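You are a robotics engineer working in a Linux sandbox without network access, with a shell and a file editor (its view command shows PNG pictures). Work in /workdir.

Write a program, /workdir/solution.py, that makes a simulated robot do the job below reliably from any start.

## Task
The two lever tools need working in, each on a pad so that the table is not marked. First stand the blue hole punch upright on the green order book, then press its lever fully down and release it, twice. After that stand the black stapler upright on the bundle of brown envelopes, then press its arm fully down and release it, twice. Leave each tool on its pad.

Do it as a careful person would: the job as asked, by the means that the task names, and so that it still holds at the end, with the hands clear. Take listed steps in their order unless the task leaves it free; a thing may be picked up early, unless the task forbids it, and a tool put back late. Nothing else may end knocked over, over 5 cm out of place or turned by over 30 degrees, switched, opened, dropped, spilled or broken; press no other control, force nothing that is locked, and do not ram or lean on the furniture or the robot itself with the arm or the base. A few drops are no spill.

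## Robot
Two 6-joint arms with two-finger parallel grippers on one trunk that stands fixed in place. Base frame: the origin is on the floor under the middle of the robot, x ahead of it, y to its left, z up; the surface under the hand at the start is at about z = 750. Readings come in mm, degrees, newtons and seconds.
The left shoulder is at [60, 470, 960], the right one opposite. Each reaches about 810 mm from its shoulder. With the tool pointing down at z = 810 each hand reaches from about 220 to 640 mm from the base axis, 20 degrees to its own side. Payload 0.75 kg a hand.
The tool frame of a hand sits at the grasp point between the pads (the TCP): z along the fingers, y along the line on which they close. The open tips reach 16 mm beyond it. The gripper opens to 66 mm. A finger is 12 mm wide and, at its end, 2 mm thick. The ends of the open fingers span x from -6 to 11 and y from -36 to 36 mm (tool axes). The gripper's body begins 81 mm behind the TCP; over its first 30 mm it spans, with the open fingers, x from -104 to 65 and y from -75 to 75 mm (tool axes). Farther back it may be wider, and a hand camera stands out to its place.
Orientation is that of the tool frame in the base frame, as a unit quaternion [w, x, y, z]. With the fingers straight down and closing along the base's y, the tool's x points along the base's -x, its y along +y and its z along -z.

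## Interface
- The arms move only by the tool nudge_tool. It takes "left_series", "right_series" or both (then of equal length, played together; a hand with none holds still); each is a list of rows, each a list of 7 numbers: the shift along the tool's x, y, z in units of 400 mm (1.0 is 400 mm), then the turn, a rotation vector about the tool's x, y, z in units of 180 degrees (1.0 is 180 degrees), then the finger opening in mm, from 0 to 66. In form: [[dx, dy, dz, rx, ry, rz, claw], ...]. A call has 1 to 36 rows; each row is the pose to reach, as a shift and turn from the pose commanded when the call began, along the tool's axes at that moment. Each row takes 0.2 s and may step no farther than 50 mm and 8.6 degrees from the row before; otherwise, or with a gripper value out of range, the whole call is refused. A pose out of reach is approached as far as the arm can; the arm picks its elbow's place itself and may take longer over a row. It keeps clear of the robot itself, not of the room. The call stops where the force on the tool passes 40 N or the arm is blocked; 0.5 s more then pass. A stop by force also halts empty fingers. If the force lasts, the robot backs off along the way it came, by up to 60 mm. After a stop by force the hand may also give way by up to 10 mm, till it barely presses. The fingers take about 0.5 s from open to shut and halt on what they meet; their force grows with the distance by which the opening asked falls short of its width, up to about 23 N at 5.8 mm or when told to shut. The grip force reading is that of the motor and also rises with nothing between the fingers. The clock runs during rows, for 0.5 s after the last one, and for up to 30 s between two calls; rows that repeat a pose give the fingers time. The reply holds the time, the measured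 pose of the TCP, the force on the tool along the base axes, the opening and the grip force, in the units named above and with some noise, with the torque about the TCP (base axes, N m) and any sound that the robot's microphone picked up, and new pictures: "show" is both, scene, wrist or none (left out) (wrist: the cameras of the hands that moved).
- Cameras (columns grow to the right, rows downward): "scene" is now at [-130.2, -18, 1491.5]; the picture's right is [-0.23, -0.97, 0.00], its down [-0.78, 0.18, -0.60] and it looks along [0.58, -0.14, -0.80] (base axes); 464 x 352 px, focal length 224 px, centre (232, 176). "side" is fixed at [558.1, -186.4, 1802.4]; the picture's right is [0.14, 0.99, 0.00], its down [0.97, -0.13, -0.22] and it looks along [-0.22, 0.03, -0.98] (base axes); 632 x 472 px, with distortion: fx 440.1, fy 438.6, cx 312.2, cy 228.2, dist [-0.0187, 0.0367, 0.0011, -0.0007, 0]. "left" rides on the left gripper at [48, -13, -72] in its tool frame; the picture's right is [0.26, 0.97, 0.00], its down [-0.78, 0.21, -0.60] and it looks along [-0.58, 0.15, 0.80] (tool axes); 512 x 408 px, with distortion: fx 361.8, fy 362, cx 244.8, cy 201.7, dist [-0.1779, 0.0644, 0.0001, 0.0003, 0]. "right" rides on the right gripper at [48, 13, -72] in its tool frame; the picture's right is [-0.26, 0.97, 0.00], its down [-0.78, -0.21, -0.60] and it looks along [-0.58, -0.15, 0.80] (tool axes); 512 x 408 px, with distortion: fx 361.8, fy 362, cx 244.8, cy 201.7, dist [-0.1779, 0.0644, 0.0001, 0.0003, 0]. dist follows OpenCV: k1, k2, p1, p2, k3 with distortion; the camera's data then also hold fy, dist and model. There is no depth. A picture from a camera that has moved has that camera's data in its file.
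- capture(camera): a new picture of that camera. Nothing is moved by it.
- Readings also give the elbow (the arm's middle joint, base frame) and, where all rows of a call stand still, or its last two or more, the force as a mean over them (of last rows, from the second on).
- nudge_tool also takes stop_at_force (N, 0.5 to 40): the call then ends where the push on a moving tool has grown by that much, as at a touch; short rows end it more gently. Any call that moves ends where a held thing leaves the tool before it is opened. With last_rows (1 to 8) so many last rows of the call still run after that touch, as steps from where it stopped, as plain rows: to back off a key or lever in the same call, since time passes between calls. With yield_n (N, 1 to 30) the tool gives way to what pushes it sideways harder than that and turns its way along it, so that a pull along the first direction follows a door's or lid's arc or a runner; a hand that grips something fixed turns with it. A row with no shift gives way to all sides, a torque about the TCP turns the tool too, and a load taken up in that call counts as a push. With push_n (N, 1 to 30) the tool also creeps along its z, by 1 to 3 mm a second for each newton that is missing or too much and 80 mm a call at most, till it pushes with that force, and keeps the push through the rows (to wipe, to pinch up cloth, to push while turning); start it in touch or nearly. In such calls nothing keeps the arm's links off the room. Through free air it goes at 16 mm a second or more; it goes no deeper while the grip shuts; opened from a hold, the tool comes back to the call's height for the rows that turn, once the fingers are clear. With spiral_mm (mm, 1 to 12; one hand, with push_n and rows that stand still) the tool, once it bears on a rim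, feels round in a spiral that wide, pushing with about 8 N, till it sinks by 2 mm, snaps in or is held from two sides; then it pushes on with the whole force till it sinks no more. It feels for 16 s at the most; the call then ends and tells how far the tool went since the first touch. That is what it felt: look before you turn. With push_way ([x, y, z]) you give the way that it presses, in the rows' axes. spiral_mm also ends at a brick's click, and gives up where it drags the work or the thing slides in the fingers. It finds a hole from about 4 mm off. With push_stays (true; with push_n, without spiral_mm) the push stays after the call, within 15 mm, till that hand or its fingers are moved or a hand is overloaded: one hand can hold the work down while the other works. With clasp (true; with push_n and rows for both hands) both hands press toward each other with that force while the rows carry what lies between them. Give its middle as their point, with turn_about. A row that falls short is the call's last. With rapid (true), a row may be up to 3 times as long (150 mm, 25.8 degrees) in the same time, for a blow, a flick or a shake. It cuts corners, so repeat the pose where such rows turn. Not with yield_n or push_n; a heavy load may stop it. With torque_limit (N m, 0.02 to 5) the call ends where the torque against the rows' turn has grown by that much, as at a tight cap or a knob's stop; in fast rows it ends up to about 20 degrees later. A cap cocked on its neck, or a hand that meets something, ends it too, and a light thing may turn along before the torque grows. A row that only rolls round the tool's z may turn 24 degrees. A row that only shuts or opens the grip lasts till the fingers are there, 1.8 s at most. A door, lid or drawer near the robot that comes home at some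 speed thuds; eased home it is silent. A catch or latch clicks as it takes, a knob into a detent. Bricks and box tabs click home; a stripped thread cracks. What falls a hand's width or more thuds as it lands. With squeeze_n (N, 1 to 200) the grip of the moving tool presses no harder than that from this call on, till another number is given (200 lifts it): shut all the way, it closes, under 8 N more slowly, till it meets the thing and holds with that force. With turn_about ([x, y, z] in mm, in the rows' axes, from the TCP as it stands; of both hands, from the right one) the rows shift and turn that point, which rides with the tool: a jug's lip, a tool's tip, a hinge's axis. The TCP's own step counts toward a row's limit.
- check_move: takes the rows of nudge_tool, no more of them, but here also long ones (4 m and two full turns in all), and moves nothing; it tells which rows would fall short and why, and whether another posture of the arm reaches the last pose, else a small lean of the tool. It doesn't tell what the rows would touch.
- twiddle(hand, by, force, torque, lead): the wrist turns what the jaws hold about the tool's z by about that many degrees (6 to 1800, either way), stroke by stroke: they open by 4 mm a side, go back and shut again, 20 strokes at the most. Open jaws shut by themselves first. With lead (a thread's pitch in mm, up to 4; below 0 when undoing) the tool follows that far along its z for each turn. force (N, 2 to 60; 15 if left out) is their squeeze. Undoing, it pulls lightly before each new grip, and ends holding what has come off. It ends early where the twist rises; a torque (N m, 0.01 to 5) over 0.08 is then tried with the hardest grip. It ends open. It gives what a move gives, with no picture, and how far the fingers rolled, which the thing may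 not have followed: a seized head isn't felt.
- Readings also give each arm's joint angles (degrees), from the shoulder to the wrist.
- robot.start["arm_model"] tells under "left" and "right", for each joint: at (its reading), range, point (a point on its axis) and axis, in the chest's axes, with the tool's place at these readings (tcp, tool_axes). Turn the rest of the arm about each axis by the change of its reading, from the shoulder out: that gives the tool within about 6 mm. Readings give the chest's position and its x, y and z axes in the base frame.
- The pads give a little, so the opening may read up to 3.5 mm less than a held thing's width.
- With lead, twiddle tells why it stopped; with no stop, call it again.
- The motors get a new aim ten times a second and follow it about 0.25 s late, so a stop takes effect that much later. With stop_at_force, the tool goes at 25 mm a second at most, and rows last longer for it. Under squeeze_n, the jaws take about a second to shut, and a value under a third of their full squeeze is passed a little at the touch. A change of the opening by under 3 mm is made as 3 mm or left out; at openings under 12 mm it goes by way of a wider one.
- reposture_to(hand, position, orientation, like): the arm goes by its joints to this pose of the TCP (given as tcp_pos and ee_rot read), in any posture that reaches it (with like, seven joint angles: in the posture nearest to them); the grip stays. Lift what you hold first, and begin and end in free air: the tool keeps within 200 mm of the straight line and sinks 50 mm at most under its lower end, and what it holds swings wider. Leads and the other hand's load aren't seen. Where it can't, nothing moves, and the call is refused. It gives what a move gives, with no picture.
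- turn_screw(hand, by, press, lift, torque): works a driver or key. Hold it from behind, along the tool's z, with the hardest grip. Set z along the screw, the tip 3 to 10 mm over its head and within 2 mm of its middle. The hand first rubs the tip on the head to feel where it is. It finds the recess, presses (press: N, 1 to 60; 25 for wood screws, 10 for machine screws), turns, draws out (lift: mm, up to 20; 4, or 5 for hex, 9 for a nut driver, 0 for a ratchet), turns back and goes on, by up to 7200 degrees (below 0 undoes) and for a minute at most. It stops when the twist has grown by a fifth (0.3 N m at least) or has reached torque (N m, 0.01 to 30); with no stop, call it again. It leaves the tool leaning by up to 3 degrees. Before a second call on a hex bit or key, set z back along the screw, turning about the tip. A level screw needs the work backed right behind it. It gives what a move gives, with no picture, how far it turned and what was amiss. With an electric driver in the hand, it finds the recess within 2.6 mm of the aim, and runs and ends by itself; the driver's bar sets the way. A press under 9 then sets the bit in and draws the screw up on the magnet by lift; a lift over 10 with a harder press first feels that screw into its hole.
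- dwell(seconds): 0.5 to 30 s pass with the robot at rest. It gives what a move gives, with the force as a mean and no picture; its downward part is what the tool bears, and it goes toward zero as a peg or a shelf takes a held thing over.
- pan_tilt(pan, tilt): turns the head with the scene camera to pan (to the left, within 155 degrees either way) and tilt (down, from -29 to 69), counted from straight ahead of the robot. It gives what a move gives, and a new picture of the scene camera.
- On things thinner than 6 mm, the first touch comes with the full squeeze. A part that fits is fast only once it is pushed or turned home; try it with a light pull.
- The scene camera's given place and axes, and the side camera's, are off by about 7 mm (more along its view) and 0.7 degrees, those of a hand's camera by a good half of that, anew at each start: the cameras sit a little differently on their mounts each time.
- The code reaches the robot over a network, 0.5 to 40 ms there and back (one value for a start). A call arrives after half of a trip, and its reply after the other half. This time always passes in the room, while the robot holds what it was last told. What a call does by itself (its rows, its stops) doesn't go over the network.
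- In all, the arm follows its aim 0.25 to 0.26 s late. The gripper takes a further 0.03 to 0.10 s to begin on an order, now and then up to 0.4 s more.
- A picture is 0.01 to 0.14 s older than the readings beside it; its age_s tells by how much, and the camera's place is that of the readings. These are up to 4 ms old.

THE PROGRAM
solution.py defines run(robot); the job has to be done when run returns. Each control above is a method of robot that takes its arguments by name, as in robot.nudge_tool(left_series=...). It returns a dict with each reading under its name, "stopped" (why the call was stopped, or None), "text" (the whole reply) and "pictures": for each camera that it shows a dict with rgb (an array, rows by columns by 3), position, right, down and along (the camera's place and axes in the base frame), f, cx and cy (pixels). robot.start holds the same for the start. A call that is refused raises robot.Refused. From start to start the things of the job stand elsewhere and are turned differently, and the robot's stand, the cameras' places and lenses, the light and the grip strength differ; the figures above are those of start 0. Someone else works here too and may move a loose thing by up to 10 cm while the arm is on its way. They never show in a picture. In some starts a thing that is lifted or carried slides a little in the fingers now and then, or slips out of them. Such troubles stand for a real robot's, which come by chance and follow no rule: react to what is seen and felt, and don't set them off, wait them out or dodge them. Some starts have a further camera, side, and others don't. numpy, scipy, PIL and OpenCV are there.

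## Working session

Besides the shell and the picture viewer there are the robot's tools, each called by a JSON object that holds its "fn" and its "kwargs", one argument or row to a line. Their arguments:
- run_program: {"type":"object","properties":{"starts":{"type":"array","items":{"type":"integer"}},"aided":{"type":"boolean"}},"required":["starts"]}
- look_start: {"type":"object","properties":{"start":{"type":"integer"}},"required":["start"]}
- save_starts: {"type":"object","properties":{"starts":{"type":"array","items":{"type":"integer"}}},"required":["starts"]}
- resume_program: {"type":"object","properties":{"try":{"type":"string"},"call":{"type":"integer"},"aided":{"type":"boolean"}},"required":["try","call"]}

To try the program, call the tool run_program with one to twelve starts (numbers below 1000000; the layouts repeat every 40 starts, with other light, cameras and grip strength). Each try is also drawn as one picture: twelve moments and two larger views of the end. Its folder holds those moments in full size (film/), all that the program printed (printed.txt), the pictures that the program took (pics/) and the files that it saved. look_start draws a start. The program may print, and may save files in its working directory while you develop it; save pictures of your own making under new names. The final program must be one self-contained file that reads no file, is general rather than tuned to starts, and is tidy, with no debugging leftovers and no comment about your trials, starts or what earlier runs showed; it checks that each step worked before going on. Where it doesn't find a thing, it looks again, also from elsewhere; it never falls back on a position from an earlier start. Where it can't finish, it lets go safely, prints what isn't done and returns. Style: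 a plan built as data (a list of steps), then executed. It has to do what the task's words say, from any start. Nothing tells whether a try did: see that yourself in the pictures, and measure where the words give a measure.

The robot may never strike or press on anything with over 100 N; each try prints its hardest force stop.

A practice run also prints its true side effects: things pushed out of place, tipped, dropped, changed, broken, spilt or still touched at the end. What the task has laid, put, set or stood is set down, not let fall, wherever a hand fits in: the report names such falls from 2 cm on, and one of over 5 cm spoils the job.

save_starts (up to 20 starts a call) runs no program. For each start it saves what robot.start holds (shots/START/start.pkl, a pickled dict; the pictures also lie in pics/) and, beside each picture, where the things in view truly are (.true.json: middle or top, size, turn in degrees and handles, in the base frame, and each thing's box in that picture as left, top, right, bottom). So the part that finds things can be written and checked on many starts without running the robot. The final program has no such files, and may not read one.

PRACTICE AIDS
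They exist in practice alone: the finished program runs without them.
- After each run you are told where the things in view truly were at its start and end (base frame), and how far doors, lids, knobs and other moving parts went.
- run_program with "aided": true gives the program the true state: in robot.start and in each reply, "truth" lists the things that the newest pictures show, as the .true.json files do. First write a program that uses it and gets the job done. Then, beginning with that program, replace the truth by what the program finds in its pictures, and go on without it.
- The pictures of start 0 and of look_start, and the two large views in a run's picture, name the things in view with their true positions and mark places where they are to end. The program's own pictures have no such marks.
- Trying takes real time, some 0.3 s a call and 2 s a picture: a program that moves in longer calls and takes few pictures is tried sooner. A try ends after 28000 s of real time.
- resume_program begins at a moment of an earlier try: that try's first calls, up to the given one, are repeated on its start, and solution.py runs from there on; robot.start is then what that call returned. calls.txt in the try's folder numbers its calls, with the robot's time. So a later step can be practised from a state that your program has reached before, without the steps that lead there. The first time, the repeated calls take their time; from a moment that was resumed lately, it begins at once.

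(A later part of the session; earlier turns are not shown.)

View /tmp/a.png

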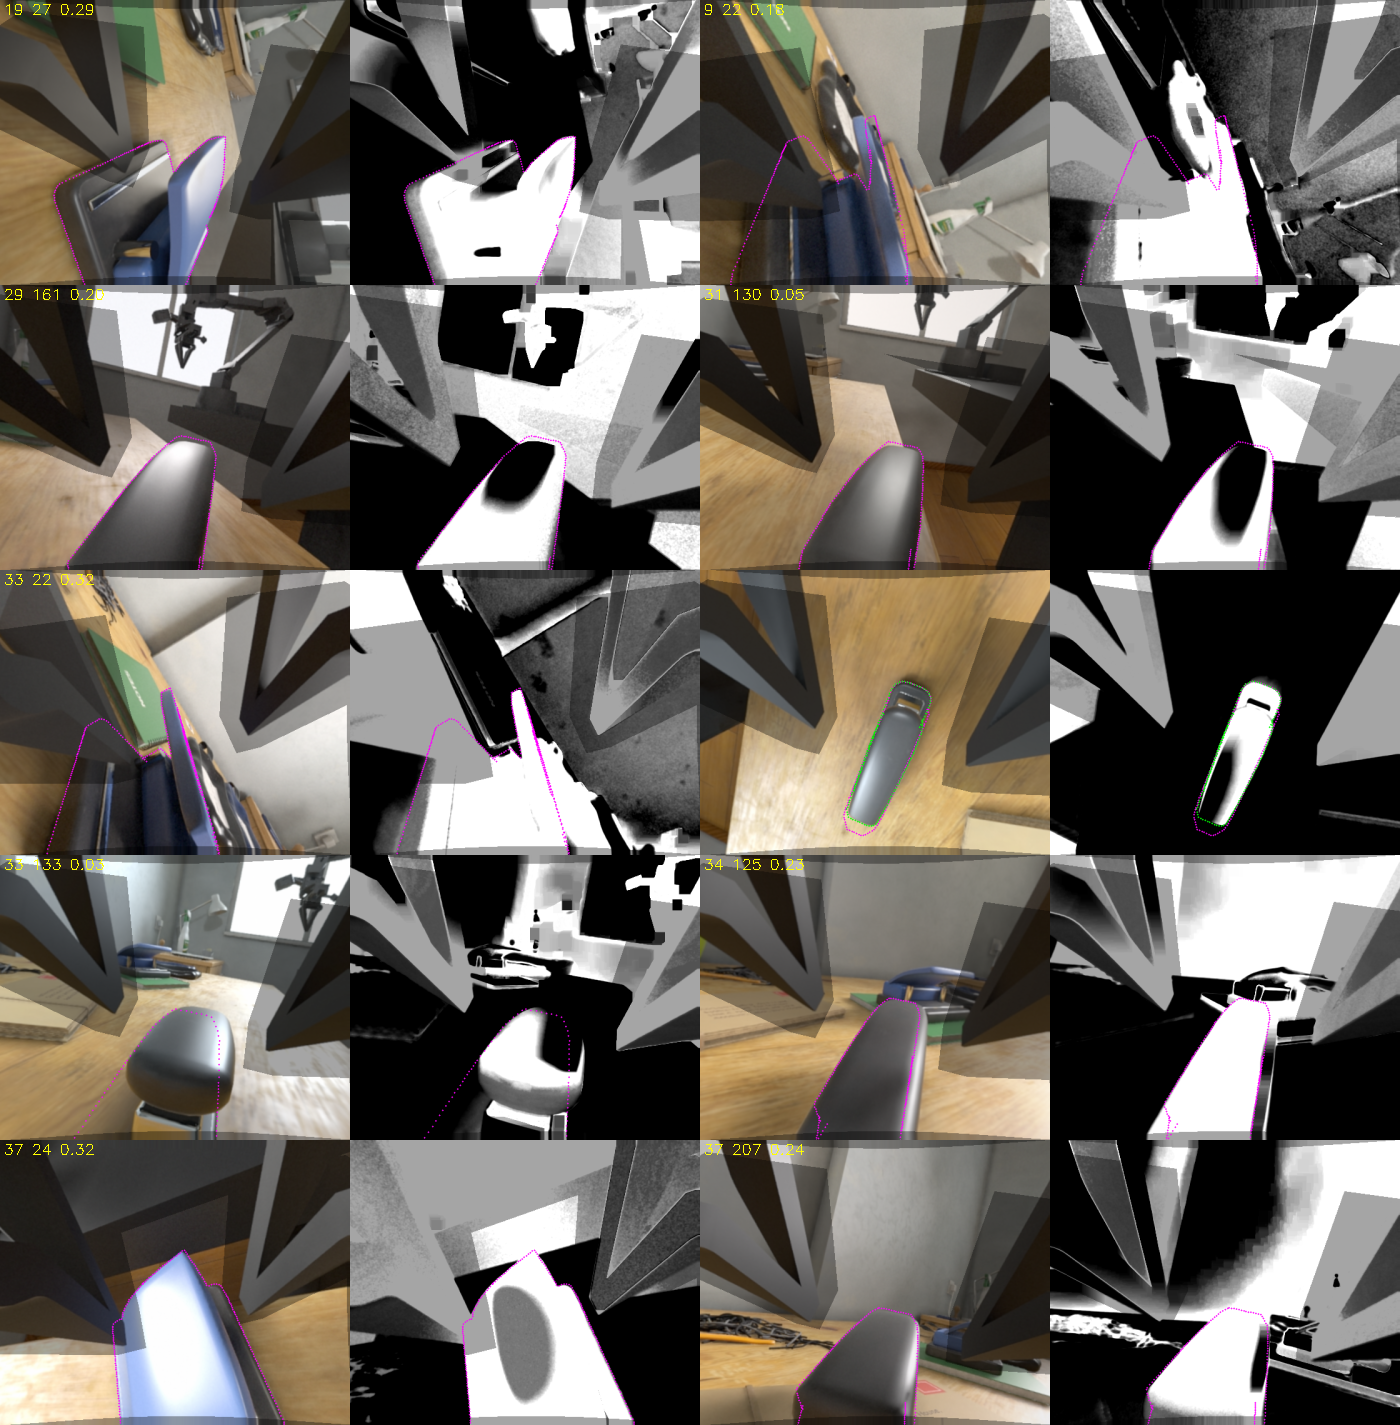

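```bash
cd /workdir; wc -l src/*.py; cat src/a_geo.py src/b_things.py
```

```text
   88 src/a_geo.py
  118 src/b_things.py
  246 src/c_vision.py
   80 src/d2_scene.py
  127 src/d_arm.py
  233 src/e_plan.py
  174 src/f_motion.py
  412 src/g_job.py
   46 src/x_exp.py
   34 src/z_debug.py
 1558 total
"""Stand the hole punch and the stapler on their pads and work each lever twice.

Lengths are in mm and angles in degrees, in the robot's base frame, unless a name says otherwise.
The pose of a thing is the array [x, y, yaw, z of its underside].
"""
import itertools
import math
from collections import Counter
from dataclasses import dataclass
from functools import cached_property, partial

import cv2
import numpy as np
from scipy.spatial.transform import Rotation

TABLE_Z = 750.0
PLATFORM_FRONT, PLATFORM_TOP = 180, 835     # the plate on which the arms stand
UP = np.array([0.0, 0.0, 1.0])
SIDES = ("left", "right")


class Setback(Exception):
    """A step did not work; the message says what was seen or felt."""


# ---------------------------------------------------------------- geometry

def unit(v):
    return np.asarray(v, float) / np.linalg.norm(v)


def wrap(angle, period=360):
    return (angle + period / 2) % period - period / 2


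def from_rotvec(v):
    return Rotation.from_rotvec(v).as_matrix()


def to_rotvec(R):
    return Rotation.from_matrix(R).as_rotvec()


def about(axis, degrees):
    """Rotation matrices about the x (0), y (1) or z (2) axis, for one angle or an array of them."""
    a = np.radians(degrees)
    i, j = (axis + 1) % 3, (axis + 2) % 3
    R = np.zeros(np.shape(a) + (3, 3))
    R[..., axis, axis] = 1
    R[..., i, i] = R[..., j, j] = np.cos(a)
    R[..., j, i] = np.sin(a)
    R[..., i, j] = -np.sin(a)
    return R


def aimed(heading, pitch, roll):
    """Tool orientation whose fingers point along a heading, so many degrees below level."""
    return about(2, heading) @ about(1, 90 + np.asarray(pitch)) @ about(2, roll)


def straight(p0, R0, p1, R1, step, turn_step):
    """Evenly spaced poses after one pose up to another, no farther apart than the steps."""
    turn = to_rotvec(R1 @ R0.T)
    count = max(1, math.ceil(math.dist(p0, p1) / step), math.ceil(math.degrees(np.linalg.norm(turn)) / turn_step))
    shares = np.arange(1, count + 1)[:, None] / count
    return p0 + shares * (p1 - p0), from_rotvec(shares * turn) @ R0


def origin(pose):
    return np.array([pose[0], pose[1], pose[3]])


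def placed(points, pose):
    return np.asarray(points, float) @ about(2, pose[2]).T + origin(pose)


def same_place(a, b, within):
    """Whether two poses are alike; the two ends of a thing aren't told apart."""
    return math.dist(a[:2], b[:2]) < within and abs(wrap(a[2] - b[2], 180)) < 15 and a[3] == b[3]


def lattice(xs, ys, zs):
    return np.array(list(itertools.product(xs, ys, zs)), float)


def ramp(value, zero, one):
    return np.clip((value - zero) / (one - zero), 0, 1)


# ---------------------------------------------------------------- the things

def slab(x0, x1, y0, y1, z0, z1, radius, bevel):
    """Corners of a box with rounded uprights and a bevelled top."""
    centres = [(x1 - radius, y1 - radius), (x0 + radius, y1 - radius),
               (x0 + radius, y0 + radius), (x1 - radius, y0 + radius)]
    return np.array([[x + r * math.cos(a), y + r * math.sin(a), z]
                     for r, z in ((radius, z0), (radius, z1 - bevel), (radius - bevel, z1))
                     for k, (x, y) in enumerate(centres)
                     for a in np.radians(90 * k + np.arange(0, 91, 30))])


def punch_shape():
    ribs = [lattice((-half, half), (y,), (top - thick, top)) for half, y, top, thick in
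            ((54, 31, 39, 3), (54, 16, 51, 7), (54, -4, 61.5, 8), (54, -24, 68, 8), (53.5, -44, 73, 8),
             (28, -48, 73, 8))]
    lever = [np.vstack(ribs[k:k + n]) for k, n in ((0, 2), (1, 2), (2, 2), (3, 3))]
    return [slab(-57.5, 57.5, -52.5, 52.5, 1, 15.5, 7, 2), slab(-52.5, 52.5, 0, 45, 15.5, 37, 4, 2)] + lever


def stapler_shape():
    sections = ((-68, 11.5, 45, 53), (-56, 16, 43.5, 57), (-35, 17, 41.5, 58), (0, 17, 37.5, 55.5),
                (35, 17, 34, 49), (66, 17, 30.5, 41), (71.5, 12, 30, 37))
    arm = [[x, sign * y, z] for x, half, low, top in sections for sign in (-1, 1) for y, z in
           ((half - 2, low), (half, low + 3), (half, max(low + 3, top - 6.5)), (0.7 * half, top))]
    return [slab(-75, 75, -19, 19, 1, 7.5, 12, 3), slab(43, 66.5, -15, 15, 7.5, 32, 3, 0), np.array(arm)]


@dataclass(frozen=True, eq=False)
class Thing:
    name: str
    size: tuple             # along its own x, y and z
    parts: list             # convex point sets that make up its outline
    symmetry: int           # the turn after which its outline is the same
    stamp: tuple = ()       # where it bears a red stamp
    blue_top: tuple = ()    # points that look blue while it stands upright

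    def solid(self, pose):
        return placed(np.vstack(self.parts), pose)


def top_layer(x, y, z):
    return [lattice((-x / 2, x / 2), (-y / 2, y / 2), (z - 4, z))]


BOOK = Thing("order book", (150, 210, 13), top_layer(150, 210, 13), 180)
ENVELOPES = Thing("bundle of envelopes", (221, 111, 14), top_layer(221, 111, 14), 180, stamp=(82, 32))
PUNCH = Thing("hole punch", (115, 105, 73), punch_shape(), 360,
              blue_top=tuple((x, y, z) for x in (-35, 0, 35) for y, z in ((16, 51), (-4, 61.5), (-24, 68), (-38, 72))))
STAPLER = Thing("stapler", (150, 38, 58), stapler_shape(), 360)
THINGS = (PUNCH, STAPLER, BOOK, ENVELOPES)


@dataclass(frozen=True, eq=False)
class Grip:
    """A pose of the hand on a thing, in the thing's own frame."""
    point: tuple
    heading: float
    pitch: float
    roll: float
    level_pitch: float      # the hand's pitch at which the thing hangs level
    cost: float

    def on(self, pose, pitch=None):
        return placed(self.point, pose), aimed(pose[2] + self.heading, self.pitch if pitch is None else pitch, self.roll)


def punch_grips():
    """The punch is too wide for the jaws, so its lever is pinched: at the front, a corner or a side.

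    Where the hand is steeper than the lever, the punch tilts by as much as it is lifted.
    """
    places = ((0, (0, -32, 68), 14.5), (20, (14, -33, 68), 14.5), (40, (30, -30, 67), 14.5),
              (65, (40, -21, 63.5), 16.5), (90, (40, -17, 62), 18))     # slant, point, slope of the lever
    grips = []
    for (slant, point, slope), sign, roll in itertools.product(places, (1, -1), (90, -90)):
        R = about(0, -slope) @ aimed(90 + sign * slant, 0, roll)
        heading, level = math.degrees(math.atan2(R[1, 2], R[0, 2])), -math.degrees(math.asin(R[2, 2]))
        twist = math.degrees(to_rotvec(aimed(heading, level, 0).T @ R)[2])
        grips += [Grip((sign * point[0], *point[1:]), heading, pitch, twist, level, slant / 50 + (pitch - level) / 25)
                  for pitch in (17, 24, 33, 44, 54, 64) if slant or sign > 0]
    return grips


def stapler_grips():
    """The stapler is taken across its arm, with the hand upright or leaning along it.

    A hand that leans far takes it off its middle, which keeps the hand's camera clear of its end.
    """
    ways = ((0, 0, 2, (90, 75, 65, 55)), (180, 0, 2, (90, 75, 65, 55, 47, 40)), (0, 0, -6, (43, 32)), (180, 0, 8, (32,)),
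            (0, 180, 2, (90, 75, 65, 55, 47, 40)), (180, 180, 2, (90, 75, 65, 55, 47, 40)))     # heading, roll, x, pitches
    return [Grip((x, 0, 43), heading, pitch, roll, pitch, (90 - pitch) / 80 + roll / 900 + abs(x - 2) / 7)
            for heading, roll, x, pitches in ways for pitch in pitches]


@dataclass(frozen=True, eq=False)
class Tool:
    """How a lever tool is held and worked. Points are in the thing's own frame."""
    thing: Thing
    pad: Thing
    weight: float           # in the measure of ARM_WEIGHT
    grips: list
    hover: tuple            # by how much it is carried over other things, and over the bare table
    landing_tilts: tuple    # by how much it may lean as it is set down
    opening: float          # of the fingers before the grip
    held_width: tuple       # least and greatest opening while it is held
    press_point: tuple
    stroke: tuple           # the way that the press point goes
    press_opening: float
    press_force: float      # N; safely more than its spring takes


PUNCH_TOOL = Tool(PUNCH, BOOK, weight=0.93, grips=punch_grips(), hover=(16, 13), landing_tilts=(0, 7, 14), opening=54,
                  held_width=(4, 16), press_point=(0, -32, 70.5), stroke=(0, -7, -18.5), press_opening=0, press_force=18)
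STAPLER_TOOL = Tool(STAPLER, ENVELOPES, weight=0.61, grips=stapler_grips(), hover=(26, 20), landing_tilts=(0,), opening=66,
                    held_width=(26, 42), press_point=(-30, 0, 57.5), stroke=(-4, 0, -14), press_opening=13, press_force=12)
TOOLS = (PUNCH_TOOL, STAPLER_TOOL)
```

```bash
cd /workdir; cat src/c_vision.py
```

```text
# ---------------------------------------------------------------- seeing

def sample(image, uv):
    """The image's values at an array of points."""
    grid = uv.astype(np.float32, copy=False).reshape(-1, uv.shape[-2], 2)
    return cv2.remap(image, grid, None, cv2.INTER_LINEAR).reshape(uv.shape[:-1] + image.shape[2:])


@dataclass
class Camera:
    """A camera's place as well as it is known."""
    eye: np.ndarray
    axes: np.ndarray
    slope: np.ndarray       # how its shift and turn depend on the robot's faults
    allowed: np.ndarray     # the shift and turn that have been allowed for
    doubt: np.ndarray       # the covariance of what may be left


class View:
    """A picture without distortion, with a map for each thing of how much the pixels look like it."""

    def __init__(self, picture, find_camera, arm=None):
        self.find_camera, self.camera = find_camera, find_camera()
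        self.known = set()      # the things that have been found in it
        self.undistort(picture, *((1, 24) if arm else (2, 0)))
        if arm:
            for sign in (-1, 1):
                finger = np.vstack([lattice((-11, 11), sign * (arm.width / 2 + np.array([-5, 7])), (21,)),
                                    lattice((-22, 22), sign * (arm.width / 2 + np.array([-6, 42])), (-35,))])
                self.hide(arm.p + finger @ arm.R.T)
        self.classify(close_up=arm is not None)
        if self.camera.eye[2] > PLATFORM_TOP:
            pixels = np.dstack(np.indices(self.clear.shape)[::-1])
            self.clear[self.ground(pixels, PLATFORM_TOP)[..., 0] < PLATFORM_FRONT + 8] = 0

    def undistort(self, picture, zoom, border):
        rgb = picture["rgb"]
        rows, columns = rgb.shape[:2]
        self.f = picture["f"] * zoom
        self.centre = np.array([picture["cx"], picture["cy"]]) * zoom + border
        lens = np.array([[picture["f"], 0, picture["cx"]],
                         [0, picture.get("fy", picture["f"]), picture["cy"]], [0, 0, 1.0]])
        ideal = np.array([[self.f, 0, self.centre[0]], [0, self.f, self.centre[1]], [0, 0, 1]])
        u, v = cv2.initUndistortRectifyMap(lens, np.array(picture.get("dist", np.zeros(5)), float), None, ideal,
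                                           (columns * zoom + 2 * border, rows * zoom + 2 * border), cv2.CV_32F)
        self.rgb = cv2.remap(cv2.GaussianBlur(rgb.astype(np.float32), (0, 0), 0.6), u, v, cv2.INTER_LINEAR,
                             borderMode=cv2.BORDER_REPLICATE)
        self.clear = ((u > 1) & (u < columns - 2) & (v > 1) & (v < rows - 2)).astype(np.uint8)

    def classify(self, close_up):
        """Colours are judged against the table's wood and the greys in view, which takes out exposure and cast."""
        r, g, b = np.moveaxis(self.rgb + 8, 2, 0)
        warm, light = np.log(r / b), np.log(r + g + b)
        wood = (warm > 0.35) & (r > g) & (g > b) & (r > 70)
        if wood.sum() < 500:
            wood = self.clear > 0
        wood_warm = float(np.median(warm[wood]))
        greys = warm[(np.abs(warm - wood_warm + 0.8) < 0.35) & (g < 1.2 * r)]
        cast = float(np.clip(np.median(greys) if len(greys) else 0, wood_warm - 0.92, wood_warm - 0.62))
        r, b, warm = r * math.exp(-cast / 2), b * math.exp(cast / 2), warm - cast
        yellow = np.maximum(r, g) - b
        yellow /= max(float(np.median(yellow[wood])), 20)
        light -= float(np.median(light[wood]))
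        green = ramp(np.log(g / r), 0.03, 0.17) * ramp(np.log(g / b), 0.05, 0.19) * ramp(np.log(g / b), 1.25, 0.95)
        if close_up:
            glare = cv2.morphologyEx(ramp(light, -0.3, 0.0), cv2.MORPH_OPEN, np.ones((15, 15), np.uint8))
            dull = ramp(yellow, 0.55, 0.15) + np.minimum(ramp(warm, 0.5, 0.15), ramp(yellow, 0.7, 0.4))
            dark = 0.5 * dull * (1 - glare) * (1 - green)
        else:
            dark = ramp(yellow, 0.8, 0.35) * ramp(light, 0.05, -0.3) * (1 - green)
        self.backdrop = np.maximum(ramp(warm, 0.12, 0.3), green)
        self.wood = ramp(warm, 0.2, 0.35) * ramp(light, -1.0, -0.7) * (1 - green)
        self.blue = ramp(warm, 0.02, -0.15)
        self.red = ramp(np.log(r * b / g ** 2) - float(np.median(np.log(r * b / g ** 2)[wood])), 0.2, 0.45)
        self.evidence = {
            BOOK: green,
            ENVELOPES: ramp(warm, 0.82, 0.5) * ramp(warm, 0.15, 0.3) * ramp(light, -0.9, -0.5) * (1 - green),
            PUNCH: np.maximum(dark, ramp(warm, 0.05, -0.1) * (1 - green)),
            STAPLER: dark * ramp(warm, -0.45, -0.25)}

    def hide(self, points, error=None):
        hull = cv2.convexHull(np.clip(self.project(points, error), -5e3, 5e3).astype(np.int32))
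        cv2.fillConvexPoly(self.clear, hull, 0)

    def project(self, points, error=None):
        """Pixels of points; error is the shift and turn by which the camera is off its assumed place."""
        eye, axes = self.camera.eye, self.camera.axes
        seen = (points - eye) @ axes if error is None else (points - eye - error[:3]) @ (from_rotvec(error[3:]) @ axes)
        return seen[..., :2] / np.maximum(seen[..., 2:], 5) * self.f + self.centre

    def ground(self, uv, z):
        """Where the rays through pixels meet the level z; far ahead for those that don't."""
        eye, rays = self.camera.eye, np.insert((uv - self.centre) / self.f, 2, 1, axis=-1) @ self.camera.axes.T
        return np.where(rays[..., 2:] < -0.01, eye + rays * (z - eye[2]) / np.minimum(rays[..., 2:], -0.01), 1e5)

    def scale(self, point):
        """Pixels to a millimetre at a point."""
        return self.f / max(math.dist(point, self.camera.eye), 100)

    def hide_thing(self, thing, sighting):
        points = thing.solid(sighting.pose)
        self.hide(points + 0.08 * (points - points.mean(0)), sighting.error)


def outline(view, thing, pose, error=None, gap=4):
    """Points of the thing that lie on its outline in the view, and the outward normals there."""
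    hulls = []
    for part in thing.parts:
        uv = view.project(placed(part, pose), error)
        order = cv2.convexHull(uv.astype(np.float32), returnPoints=False)[:, 0]
        edge = np.roll(uv[order], -1, 0) - uv[order]
        length = np.linalg.norm(edge, axis=1) + 1e-9
        hulls.append((part[order], uv[order], length, np.c_[edge[:, 1], -edge[:, 0]] / length[:, None]))
    points, normals = [], []
    for k, (corners, uv, length, normal) in enumerate(hulls):
        way = np.r_[0, np.cumsum(length)]
        at = np.arange(gap / 2, way[-1], max(gap, way[-1] / 400))
        i = np.searchsorted(way, at) - 1
        j = (i + 1) % len(corners)
        share = ((at - way[i]) / length[i])[:, None]
        outside = uv[i] * (1 - share) + uv[j] * share + 2.5 * normal[i]
        free = np.ones(len(at), bool)
        for _, other, _, other_normal in hulls[:k] + hulls[k + 1:]:
            free &= (outside @ other_normal.T - (other * other_normal).sum(1)).max(1) > 0
        points.append((corners[i] * (1 - share) + corners[j] * share)[free])
        normals.append(normal[i][free])
    return np.vstack(points), np.vstack(normals)


def find_edges(view, thing, uv, normals, reach, band=4):
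    """For each outline point: how far out the thing's edge lies, how distinct it is, and whether it is in view."""
    steps = np.arange(-reach - band, reach + band + 1)
    lines = uv[:, None] + normals[:, None] * steps[None, :, None]
    n = 2 * reach + 1
    total = np.c_[np.zeros(len(uv)), np.cumsum(sample(view.evidence[thing], lines), 1)]
    drop = (total[:, band:band + n] - total[:, :n] - total[:, 2 * band + 1:] + total[:, band + 1:band + 1 + n]) / band
    colour = sample(view.rgb, lines)
    sharp = (np.linalg.norm(colour[:, band + 1:band + 1 + n] - colour[:, band - 1:band - 1 + n], axis=2)
             / (colour[:, band:band + n].sum(2) / 6 + 60))
    sharp /= sharp.max(1, keepdims=True) + 0.1
    clear = sample(view.clear, lines)[:, band:band + n] > 0
    score = np.maximum(drop, 0) * (0.15 + sharp) * np.exp(-0.5 * (steps[band:band + n] / (0.8 * reach)) ** 2) * clear
    row, best = np.arange(len(uv)), np.clip(score.argmax(1), 1, n - 2)
    before, peak, after = (score[row, best + k] for k in (-1, 0, 1))
    offset = best - reach + np.clip(0.5 * (before - after) / np.minimum(before - 2 * peak + after, -1e-6), -1, 1)
    seen = clear[:, reach]
    return offset, np.clip(drop[row, best], 0, 1) * (seen & clear[row, best - 1] & clear[row, best + 1]), seen


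@dataclass
class Sighting:
    pose: np.ndarray
    match: float            # how well the outline lies on distinct edges, 0 to 1
    seen: float             # the share of the outline that is in view
    camera: Camera
    error: np.ndarray       # of the camera's place
    reading: np.ndarray     # x, y, yaw and the camera's error as the edges alone have them
    spread: np.ndarray      # the covariance of that


def fit(view, thing, pose):
    """Pull the thing's outline onto the edges in the view, correcting the camera's place along with it."""
    z, prior = pose[3], np.r_[pose[:3], np.zeros(6)]
    slack = np.diag(1 / np.repeat([200, 60, 200, 0.5], [2, 1, 3, 3]) ** 2)
    stiffness = slack.copy()
    stiffness[3:, 3:] = np.linalg.inv(view.camera.doubt)
    state = prior.copy()
    for reach in (30, 22)[:2 * (view.scale(origin(pose)) > 1.4)] + (16, 12, 8, 6, 4, 4):
        points, normals = outline(view, thing, np.r_[state[:3], z], state[3:])

        def pixels(s):
            return view.project(placed(points, np.r_[s[:3], z]), s[3:])

        uv = pixels(state)
        offset, weight, seen = find_edges(view, thing, uv, normals, reach)
        slope = np.stack([((pixels(state + nudge) - uv) * normals).sum(1) / nudge.sum()
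                          for nudge in np.diag([0.1] * 6 + [1e-3] * 3)], 1)
        scale, miss = reach / 4, offset
        for leniency in (3, 1, 1, 1, 1):
            w = weight / (1 + (miss / (scale * leniency)) ** 2) / (2 * scale) ** 2
            firmness = slope.T @ (slope * w[:, None])
            change = np.linalg.solve(firmness + stiffness, slope.T @ (w * offset) - stiffness @ (state - prior))
            miss = offset - slope @ change
        state = state + change
    pose, error = np.r_[state[:2], wrap(state[2]), z], state[3:]
    spread = np.linalg.inv(firmness + slack)
    reading = np.r_[pose[:3], error] + spread @ slope.T @ (w * miss)
    if len(thing.parts) > 1:
        weight = weight * sample(view.backdrop, pixels(state) + 7 * normals)
    match = (weight * np.exp(-0.5 * (miss / 2) ** 2)).sum() / max(seen.sum(), 0.6 * len(seen))
    match = match * surface_match(view, thing, pose, error) - 0.005 * error @ stiffness[3:, 3:] @ error
    return Sighting(pose, match, seen.mean(), view.camera, error, reading, spread)


def surface_match(view, thing, pose, error):
    """Whether what lies inside the outline looks like the thing, 0 to 1."""
    def values(image, points):
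        return sample(image, view.project(placed(points, pose), error))

    body = np.vstack([part.mean(0) + share * (part - part.mean(0)) for part in thing.parts for share in (0.3, 0.55, 0.8)])
    clear = values(view.clear, body)
    match = min(1, (values(view.evidence[thing], body) * clear).sum() / max(clear.sum(), 1) / 0.7)
    if thing.blue_top:
        clear = values(view.clear, thing.blue_top) > 0
        match *= np.median(values(view.blue, thing.blue_top)[clear]) if clear.sum() > 2 else 0.7
    if thing.stamp:
        patch = lattice((-10, 0, 10), (-10, 0, 10), thing.size[2:])
        corners = np.vstack([patch + sign * np.r_[thing.stamp, 0] for sign in (1, -1)])
        match *= 0.5 + 0.5 * max(values(view.red, corners).max(), 0.6 * (1 - values(view.clear, corners).min()))
    return match


def scan(view, thing, centre, radius, yaws):
    """For each yaw, the pose near the centre at which the outline has the most contrast, with that contrast."""
    scale = view.scale(centre)
    blurred = cv2.GaussianBlur(np.where(view.clear > 0, view.evidence[thing] - 0.5, 0).astype(np.float32),
                               (0, 0), 3 * scale)
    span = np.arange(-radius, radius + 1, 8)
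    shifts = lattice(span, span, (0,))
    found = []
    for yaw in yaws:
        pose = np.array([centre[0], centre[1], yaw, centre[2]])
        points, normals = outline(view, thing, pose, gap=12 * scale)
        uv = view.project(placed(points, pose) + shifts[:, None])
        contrast = (sample(blurred, uv - 6 * scale * normals) - sample(blurred, uv + 6 * scale * normals)).mean(1)
        pose[:2] += shifts[contrast.argmax(), :2]
        found.append((contrast.max(), pose))
    return found


def search(view, thing, centres, radius, yaws=None, tries=6):
    """Sightings of the thing around the given places, the best first."""
    if yaws is None:
        yaws = np.arange(0, thing.symmetry, 12)
    found = [hit for centre in centres for hit in scan(view, thing, centre, radius, yaws)]
    starts = []
    for _, pose in sorted(found, key=lambda hit: -hit[0]):
        if len(starts) < tries and all(math.dist(pose[:2], other[:2]) > 40
                                       or abs(wrap(pose[2] - other[2], thing.symmetry)) > 30 for other in starts):
            starts.append(pose)
    sightings = [fit(view, thing, pose) for pose in starts]
    if thing.symmetry == 360:
        sightings.append(fit(view, thing, max(sightings, key=lambda sighting: sighting.match).pose + [0, 0, 180, 0]))
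    return sorted(sightings, key=lambda sighting: -sighting.match)
```

```bash
cd /workdir; cat src/d_arm.py src/d2_scene.py
```

```text
# ---------------------------------------------------------------- the arms' reach and the room

SHOULDERS = {"left": np.array([60, 470, 960.0]), "right": np.array([60, -470, 960.0])}
UPPER_ARM, FOREARM, WRIST_TO_TCP, ELBOW_BEND = 305.9, 300.0, 199.7, 11.3
JOINT_LOW = np.array([-172, -100, 28, -172, -102, -172.0])
JOINT_HIGH = np.array([172, 67, 172, 172, 122, 172.0])
JOINT_SOFTNESS = np.array([1, 1, 0.45, 2.15, 2.15, 0])          # against the shoulder's
JOINT_FRICTION = np.array([0.16, 0.55, 0.43, 0.27, 0.29, 0.25])     # degrees by which a joint trails its aim
JOINT_DRAG = np.array([0, 0.43, 0.26, 0, 0, 0])                 # and further, for each degree that it sags
ARM_WEIGHT = np.array([1.43, 1.2, 0.85])    # at elbow, wrist and TCP, as degrees of sag for each metre of lever
NEWTON = 0.21                               # in the same measure
MIRROR = {"left": np.array([-1, 1, 1, -1, 1, -1]), "right": np.ones(6)}     # joint readings to the angles used here
CAMERAS = {side: (np.array([48, 13 * s, -72.0]), unit([-0.42, -0.11 * s, 0.92]))     # place and best line of sight
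           for side, s in (("left", -1), ("right", 1))}
FINGERS = np.vstack([lattice((0,), (-36, 36), (16,)), lattice((-15, 15), (-55, 55), (-35,))])
PALM = np.vstack([lattice((-104, -48, 8, 65), (-75, -25, 25, 75), (-81, -115)), lattice((65,), (-35, 35), (-60,)),
                  lattice((-32, 32), (-32, 32), (-160, -200, -235))])
HAND = np.vstack([FINGERS, PALM])


def forward(side, q):
    """TCP, tool orientation, elbow and wrist for joint angles (..., 6)."""
    swivel = about(2, q[..., 0])
    elbow = SHOULDERS[side] + (swivel @ about(1, q[..., 1] + ELBOW_BEND))[..., 2] * UPPER_ARM
    forearm = swivel @ about(1, q[..., 1] + q[..., 2])
    wrist = elbow + forearm[..., 2] * FOREARM
    R = forearm @ about(2, q[..., 3]) @ about(1, q[..., 4]) @ about(2, q[..., 5])
    return wrist + R[..., 2] * WRIST_TO_TCP, R, elbow, wrist


def postures(side, p, R):
    """The two sets of joint angles (..., 2, 6) for tool poses, with the wrist bent either way."""
    x, y, z = np.moveaxis(p - R[..., 2] * WRIST_TO_TCP - SHOULDERS[side], -1, 0)
    bend = np.arccos(np.clip((x * x + y * y + z * z - UPPER_ARM ** 2 - FOREARM ** 2) / (2 * UPPER_ARM * FOREARM), -1, 1))
    lean = np.arctan2(np.hypot(x, y), z) - np.arctan2(FOREARM * np.sin(bend), UPPER_ARM + FOREARM * np.cos(bend))
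    q1, q2, q3 = np.degrees(np.arctan2(y, x)), np.degrees(lean) - ELBOW_BEND, np.degrees(bend) + ELBOW_BEND
    M = np.swapaxes(about(2, q1) @ about(1, q2 + q3), -1, -2) @ R
    q4 = np.degrees(np.arctan2(M[..., 1, 2], M[..., 0, 2]))
    q5 = np.degrees(np.arccos(np.clip(M[..., 2, 2], -1, 1)))
    q6 = np.degrees(np.arctan2(M[..., 2, 1], -M[..., 2, 0]))
    return np.stack([np.stack([q1, q2, q3, q4, q5, q6], -1),
                     np.stack([q1, q2, q3, wrap(q4 + 180), -q5, wrap(q6 + 180)], -1)], -2)


def strain(q):
    """Cost of postures: it grows near the joints' limits, full stretch and a straight wrist."""
    margin = np.minimum(q - JOINT_LOW, JOINT_HIGH - q)
    cost = (ramp(margin, 18, 0) ** 2).sum(-1) + ramp(q[..., 2], 65, 28) ** 2 + ramp(np.abs(q[..., 4]), 18, 0) ** 2
    return np.where((margin > 0).all(-1), cost, np.inf)


def follow(side, p, R, q):
    """Joint angles along a path of tool poses that begins near the posture q."""
    path = []
    for pair in postures(side, p, R):
        q = pair[np.abs(pair - q).sum(1).argmin()]
        path.append(q)


def slopes(side, q):
    """How elbow, wrist and TCP move for each degree of each joint: (3 points, 6 joints, xyz)."""
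    def points(angles):
        p, _, elbow, wrist = forward(side, angles)
        return np.stack([elbow, wrist, p])

    return (points(q + 0.01 * np.eye(6)) - points(q[None])) / 0.01


def trailing(side, q, way, weight):
    """By how much the joints fall short of their aim under the weight and against friction, when going this way."""
    levers = -np.degrees(slopes(side, q)[..., 2]) / 1000
    sag = (ARM_WEIGHT + [0, 0, weight]) @ levers * JOINT_SOFTNESS + [0, 0.2, 0, 0, 0, 0]
    return way * (JOINT_FRICTION + JOINT_DRAG * np.abs(sag)) - sag


def give(side, q):
    """How the tool is displaced by each newton that pushes it up."""
    slope = slopes(side, q)[2]
    return np.degrees(slope[:, 2]) / 1000 * NEWTON * JOINT_SOFTNESS @ slope


def carried(points, p, R):
    """Points of the tool frame for an array of tool poses."""
    return p[..., None, :] + points @ np.swapaxes(R, -1, -2)


def arm_bulk(side, q):
    """Convex point sets that enclose the arm."""
    p, R, elbow, wrist = forward(side, q)
    cube = lattice(*[(-38, 38)] * 3)
    links = [np.vstack([a + cube, b + cube]) for a, b in ((SHOULDERS[side], elbow), (elbow, wrist))]
    return links + [carried(PALM, p, R), carried(np.vstack([FINGERS, lattice((-25, 25), (-70, 70), (-81,))]), p, R)]


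class Room:
    """A map of how high things reach, a little widened."""
    CELL, CORNER, SHAPE = 6, np.array([-300, -1000]), (240, 334)
    CLUTTER_HEIGHT = 35

    def __init__(self, clutter, solids):
        x = self.cells()[..., 0]
        height = np.where(x < PLATFORM_FRONT, PLATFORM_TOP, TABLE_Z + self.CLUTTER_HEIGHT * clutter).astype(np.float32)
        columns = [shoulder + lattice((-70, 70), (-70, 70), (60,)) for shoulder in SHOULDERS.values()]
        for solid in solids + columns + [lattice((-300, -30), (-110, 110), (1600,))]:
            layer = np.zeros_like(height)
            corners = np.round((solid[:, :2] - self.CORNER) / self.CELL).astype(np.int32)
            cv2.fillConvexPoly(layer, cv2.convexHull(corners[:, ::-1].copy()), float(solid[:, 2].max()))
            height = np.maximum(height, layer)
        self.height = cv2.dilate(height, cv2.getStructuringElement(cv2.MORPH_ELLIPSE, (5, 5)))

    @classmethod
    def cells(cls):
        xy = np.moveaxis(np.indices(cls.SHAPE), 0, 2) * cls.CELL + cls.CORNER
        return np.dstack([xy, np.full(cls.SHAPE, TABLE_Z)])

    def clearance(self, points):
        """The least height of each set of points (..., n, 3) over what lies under it."""
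        cell = np.clip(np.round((points[..., :2] - self.CORNER) / self.CELL).astype(int), 0, np.array(self.SHAPE) - 1)
        return (points[..., 2] - self.height[cell[..., 0], cell[..., 1]]).min(-1)

    def crowding(self, p, R, wanted=25, least=0, points=HAND):
        """Cost of tool poses for leaving less room than wanted."""
        room = self.clearance(carried(points, p, R))
        return np.where(room >= least, 2 * ramp(room, wanted, least) ** 2, np.inf)



# ---------------------------------------------------------------- keeping track

def robust_solution(groups, certain):
    """Least squares over groups of equations (rows, values), in which a group that disagrees loses its say."""
    weights = np.ones(len(groups))
    for tolerance in (16, 8, 4, 4, 4, 4):
        rows, values = (np.concatenate([certain[k]] + [w * group[k] for w, group in zip(weights, groups)])
                        for k in (0, 1))
        covariance = np.linalg.inv(rows.T @ rows)
        solution = covariance @ (rows.T @ values)
        weights = np.array([1 / (1 + ((a @ solution - b) ** 2).mean() / tolerance) for a, b in groups])
    return solution, covariance


class Scene:
    """Where the things are, and how the robot is off its readings: both are solved from all sightings together.

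    The robot's faults are the shift and turn (radians) of each camera on its mount and the offsets of the joints.
    """
    FAULTS = {"scene": slice(0, 6), "left": slice(6, 18), "right": slice(18, 30)}
    USUAL = np.r_[4, 4, 6, [0.008] * 3, np.tile([2.5, 2.5, 4, 0.005, 0.005, 0.005, 1, 0.5, 0.6, 2.7, 1.5, 2.5], 2)]
    JITTER = np.diag(np.r_[1, 1, 0.5, [1] * 3, [0.003] * 3] ** 2)       # of a sighting's reading, beyond its spread
    CREEP = np.array([1, 1, 0.5])       # of a thing that seems to stay put between two sightings

    def __init__(self):
        self.poses = {}
        self.faults, self.covariance = np.zeros(len(self.USUAL)), np.diag(self.USUAL ** 2)
        self.records = []               # thing, sighting, and the number of its previous sighting in that place
        self.latest = {}                # the number of the last sighting of each thing that has been left alone since

    def joint_offsets(self, side):
        return self.faults[self.FAULTS[side]][6:]

    def camera(self, name, picture, angles=None):
        """The camera that took a picture; angles are the joint readings of the arm that bears it."""
        u, _, vt = np.linalg.svd(np.c_[picture["right"], picture["down"], picture["along"]])

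        def place(faults):
            own = faults[self.FAULTS[name]]
            eye, axes = picture["position"] + u @ vt @ own[:3], u @ vt @ from_rotvec(own[3:6])
            if angles is None:
                return eye, axes
            (p0, p1), (R0, R1), _, _ = forward(name, np.array([angles, angles + own[6:]]))
            return p1 + R1 @ R0.T @ (eye - p0), R1 @ R0.T @ axes

        eye, axes = place(self.faults)
        nudged = [place(self.faults + nudge) for nudge in 1e-4 * np.eye(len(self.faults))]
        slope = np.array([np.r_[e - eye, to_rotvec(a @ axes.T)] for e, a in nudged]).T / 1e-4
        return Camera(eye, axes, slope, slope @ self.faults, slope @ self.covariance @ slope.T + 4 * self.JITTER[3:, 3:])

    def assume(self, thing, pose):
        """Take a thing to be at a pose where it hasn't been sighted; None if its place is unknown."""
        self.latest.pop(thing, None)
        self.poses.pop(thing, None)
        if pose is not None:
            self.poses[thing] = pose

    def learn(self, thing, sighting):
        """Add a sighting, and solve anew."""
        stayed = thing in self.latest and same_place(self.records[self.latest[thing]][1].pose, sighting.pose, 70)
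        self.records.append((thing, sighting, self.latest[thing] if stayed else None))
        self.latest[thing] = len(self.records) - 1
        count = len(self.faults)
        unknowns = np.eye(count + 3 * len(self.records))        # the faults, then a correction to each sighted pose
        faults, corrections = unknowns[:count], unknowns[count:].reshape(len(self.records), 3, -1)
        groups = []
        for correction, (_, now, previous) in zip(corrections, self.records):
            whiten = np.linalg.inv(np.linalg.cholesky(16 * now.spread + self.JITTER))
            groups.append((whiten @ np.vstack([correction, now.camera.slope @ faults]),
                           whiten @ (now.reading - np.r_[now.pose[:3], -now.camera.allowed])))
            if previous is not None:
                x, y, yaw, _ = self.records[previous][1].pose - now.pose
                groups.append(((correction - corrections[previous]) / self.CREEP[:, None],
                               [x, y, wrap(yaw, 180)] / self.CREEP))
        solution, covariance = robust_solution(groups, (faults / self.USUAL[:, None], np.zeros(count)))
        self.faults, self.covariance = solution[:count], covariance[:count, :count]
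        for sighted, number in self.latest.items():
            self.poses[sighted] = self.records[number][1].pose + np.r_[corrections[number] @ solution, 0]
```

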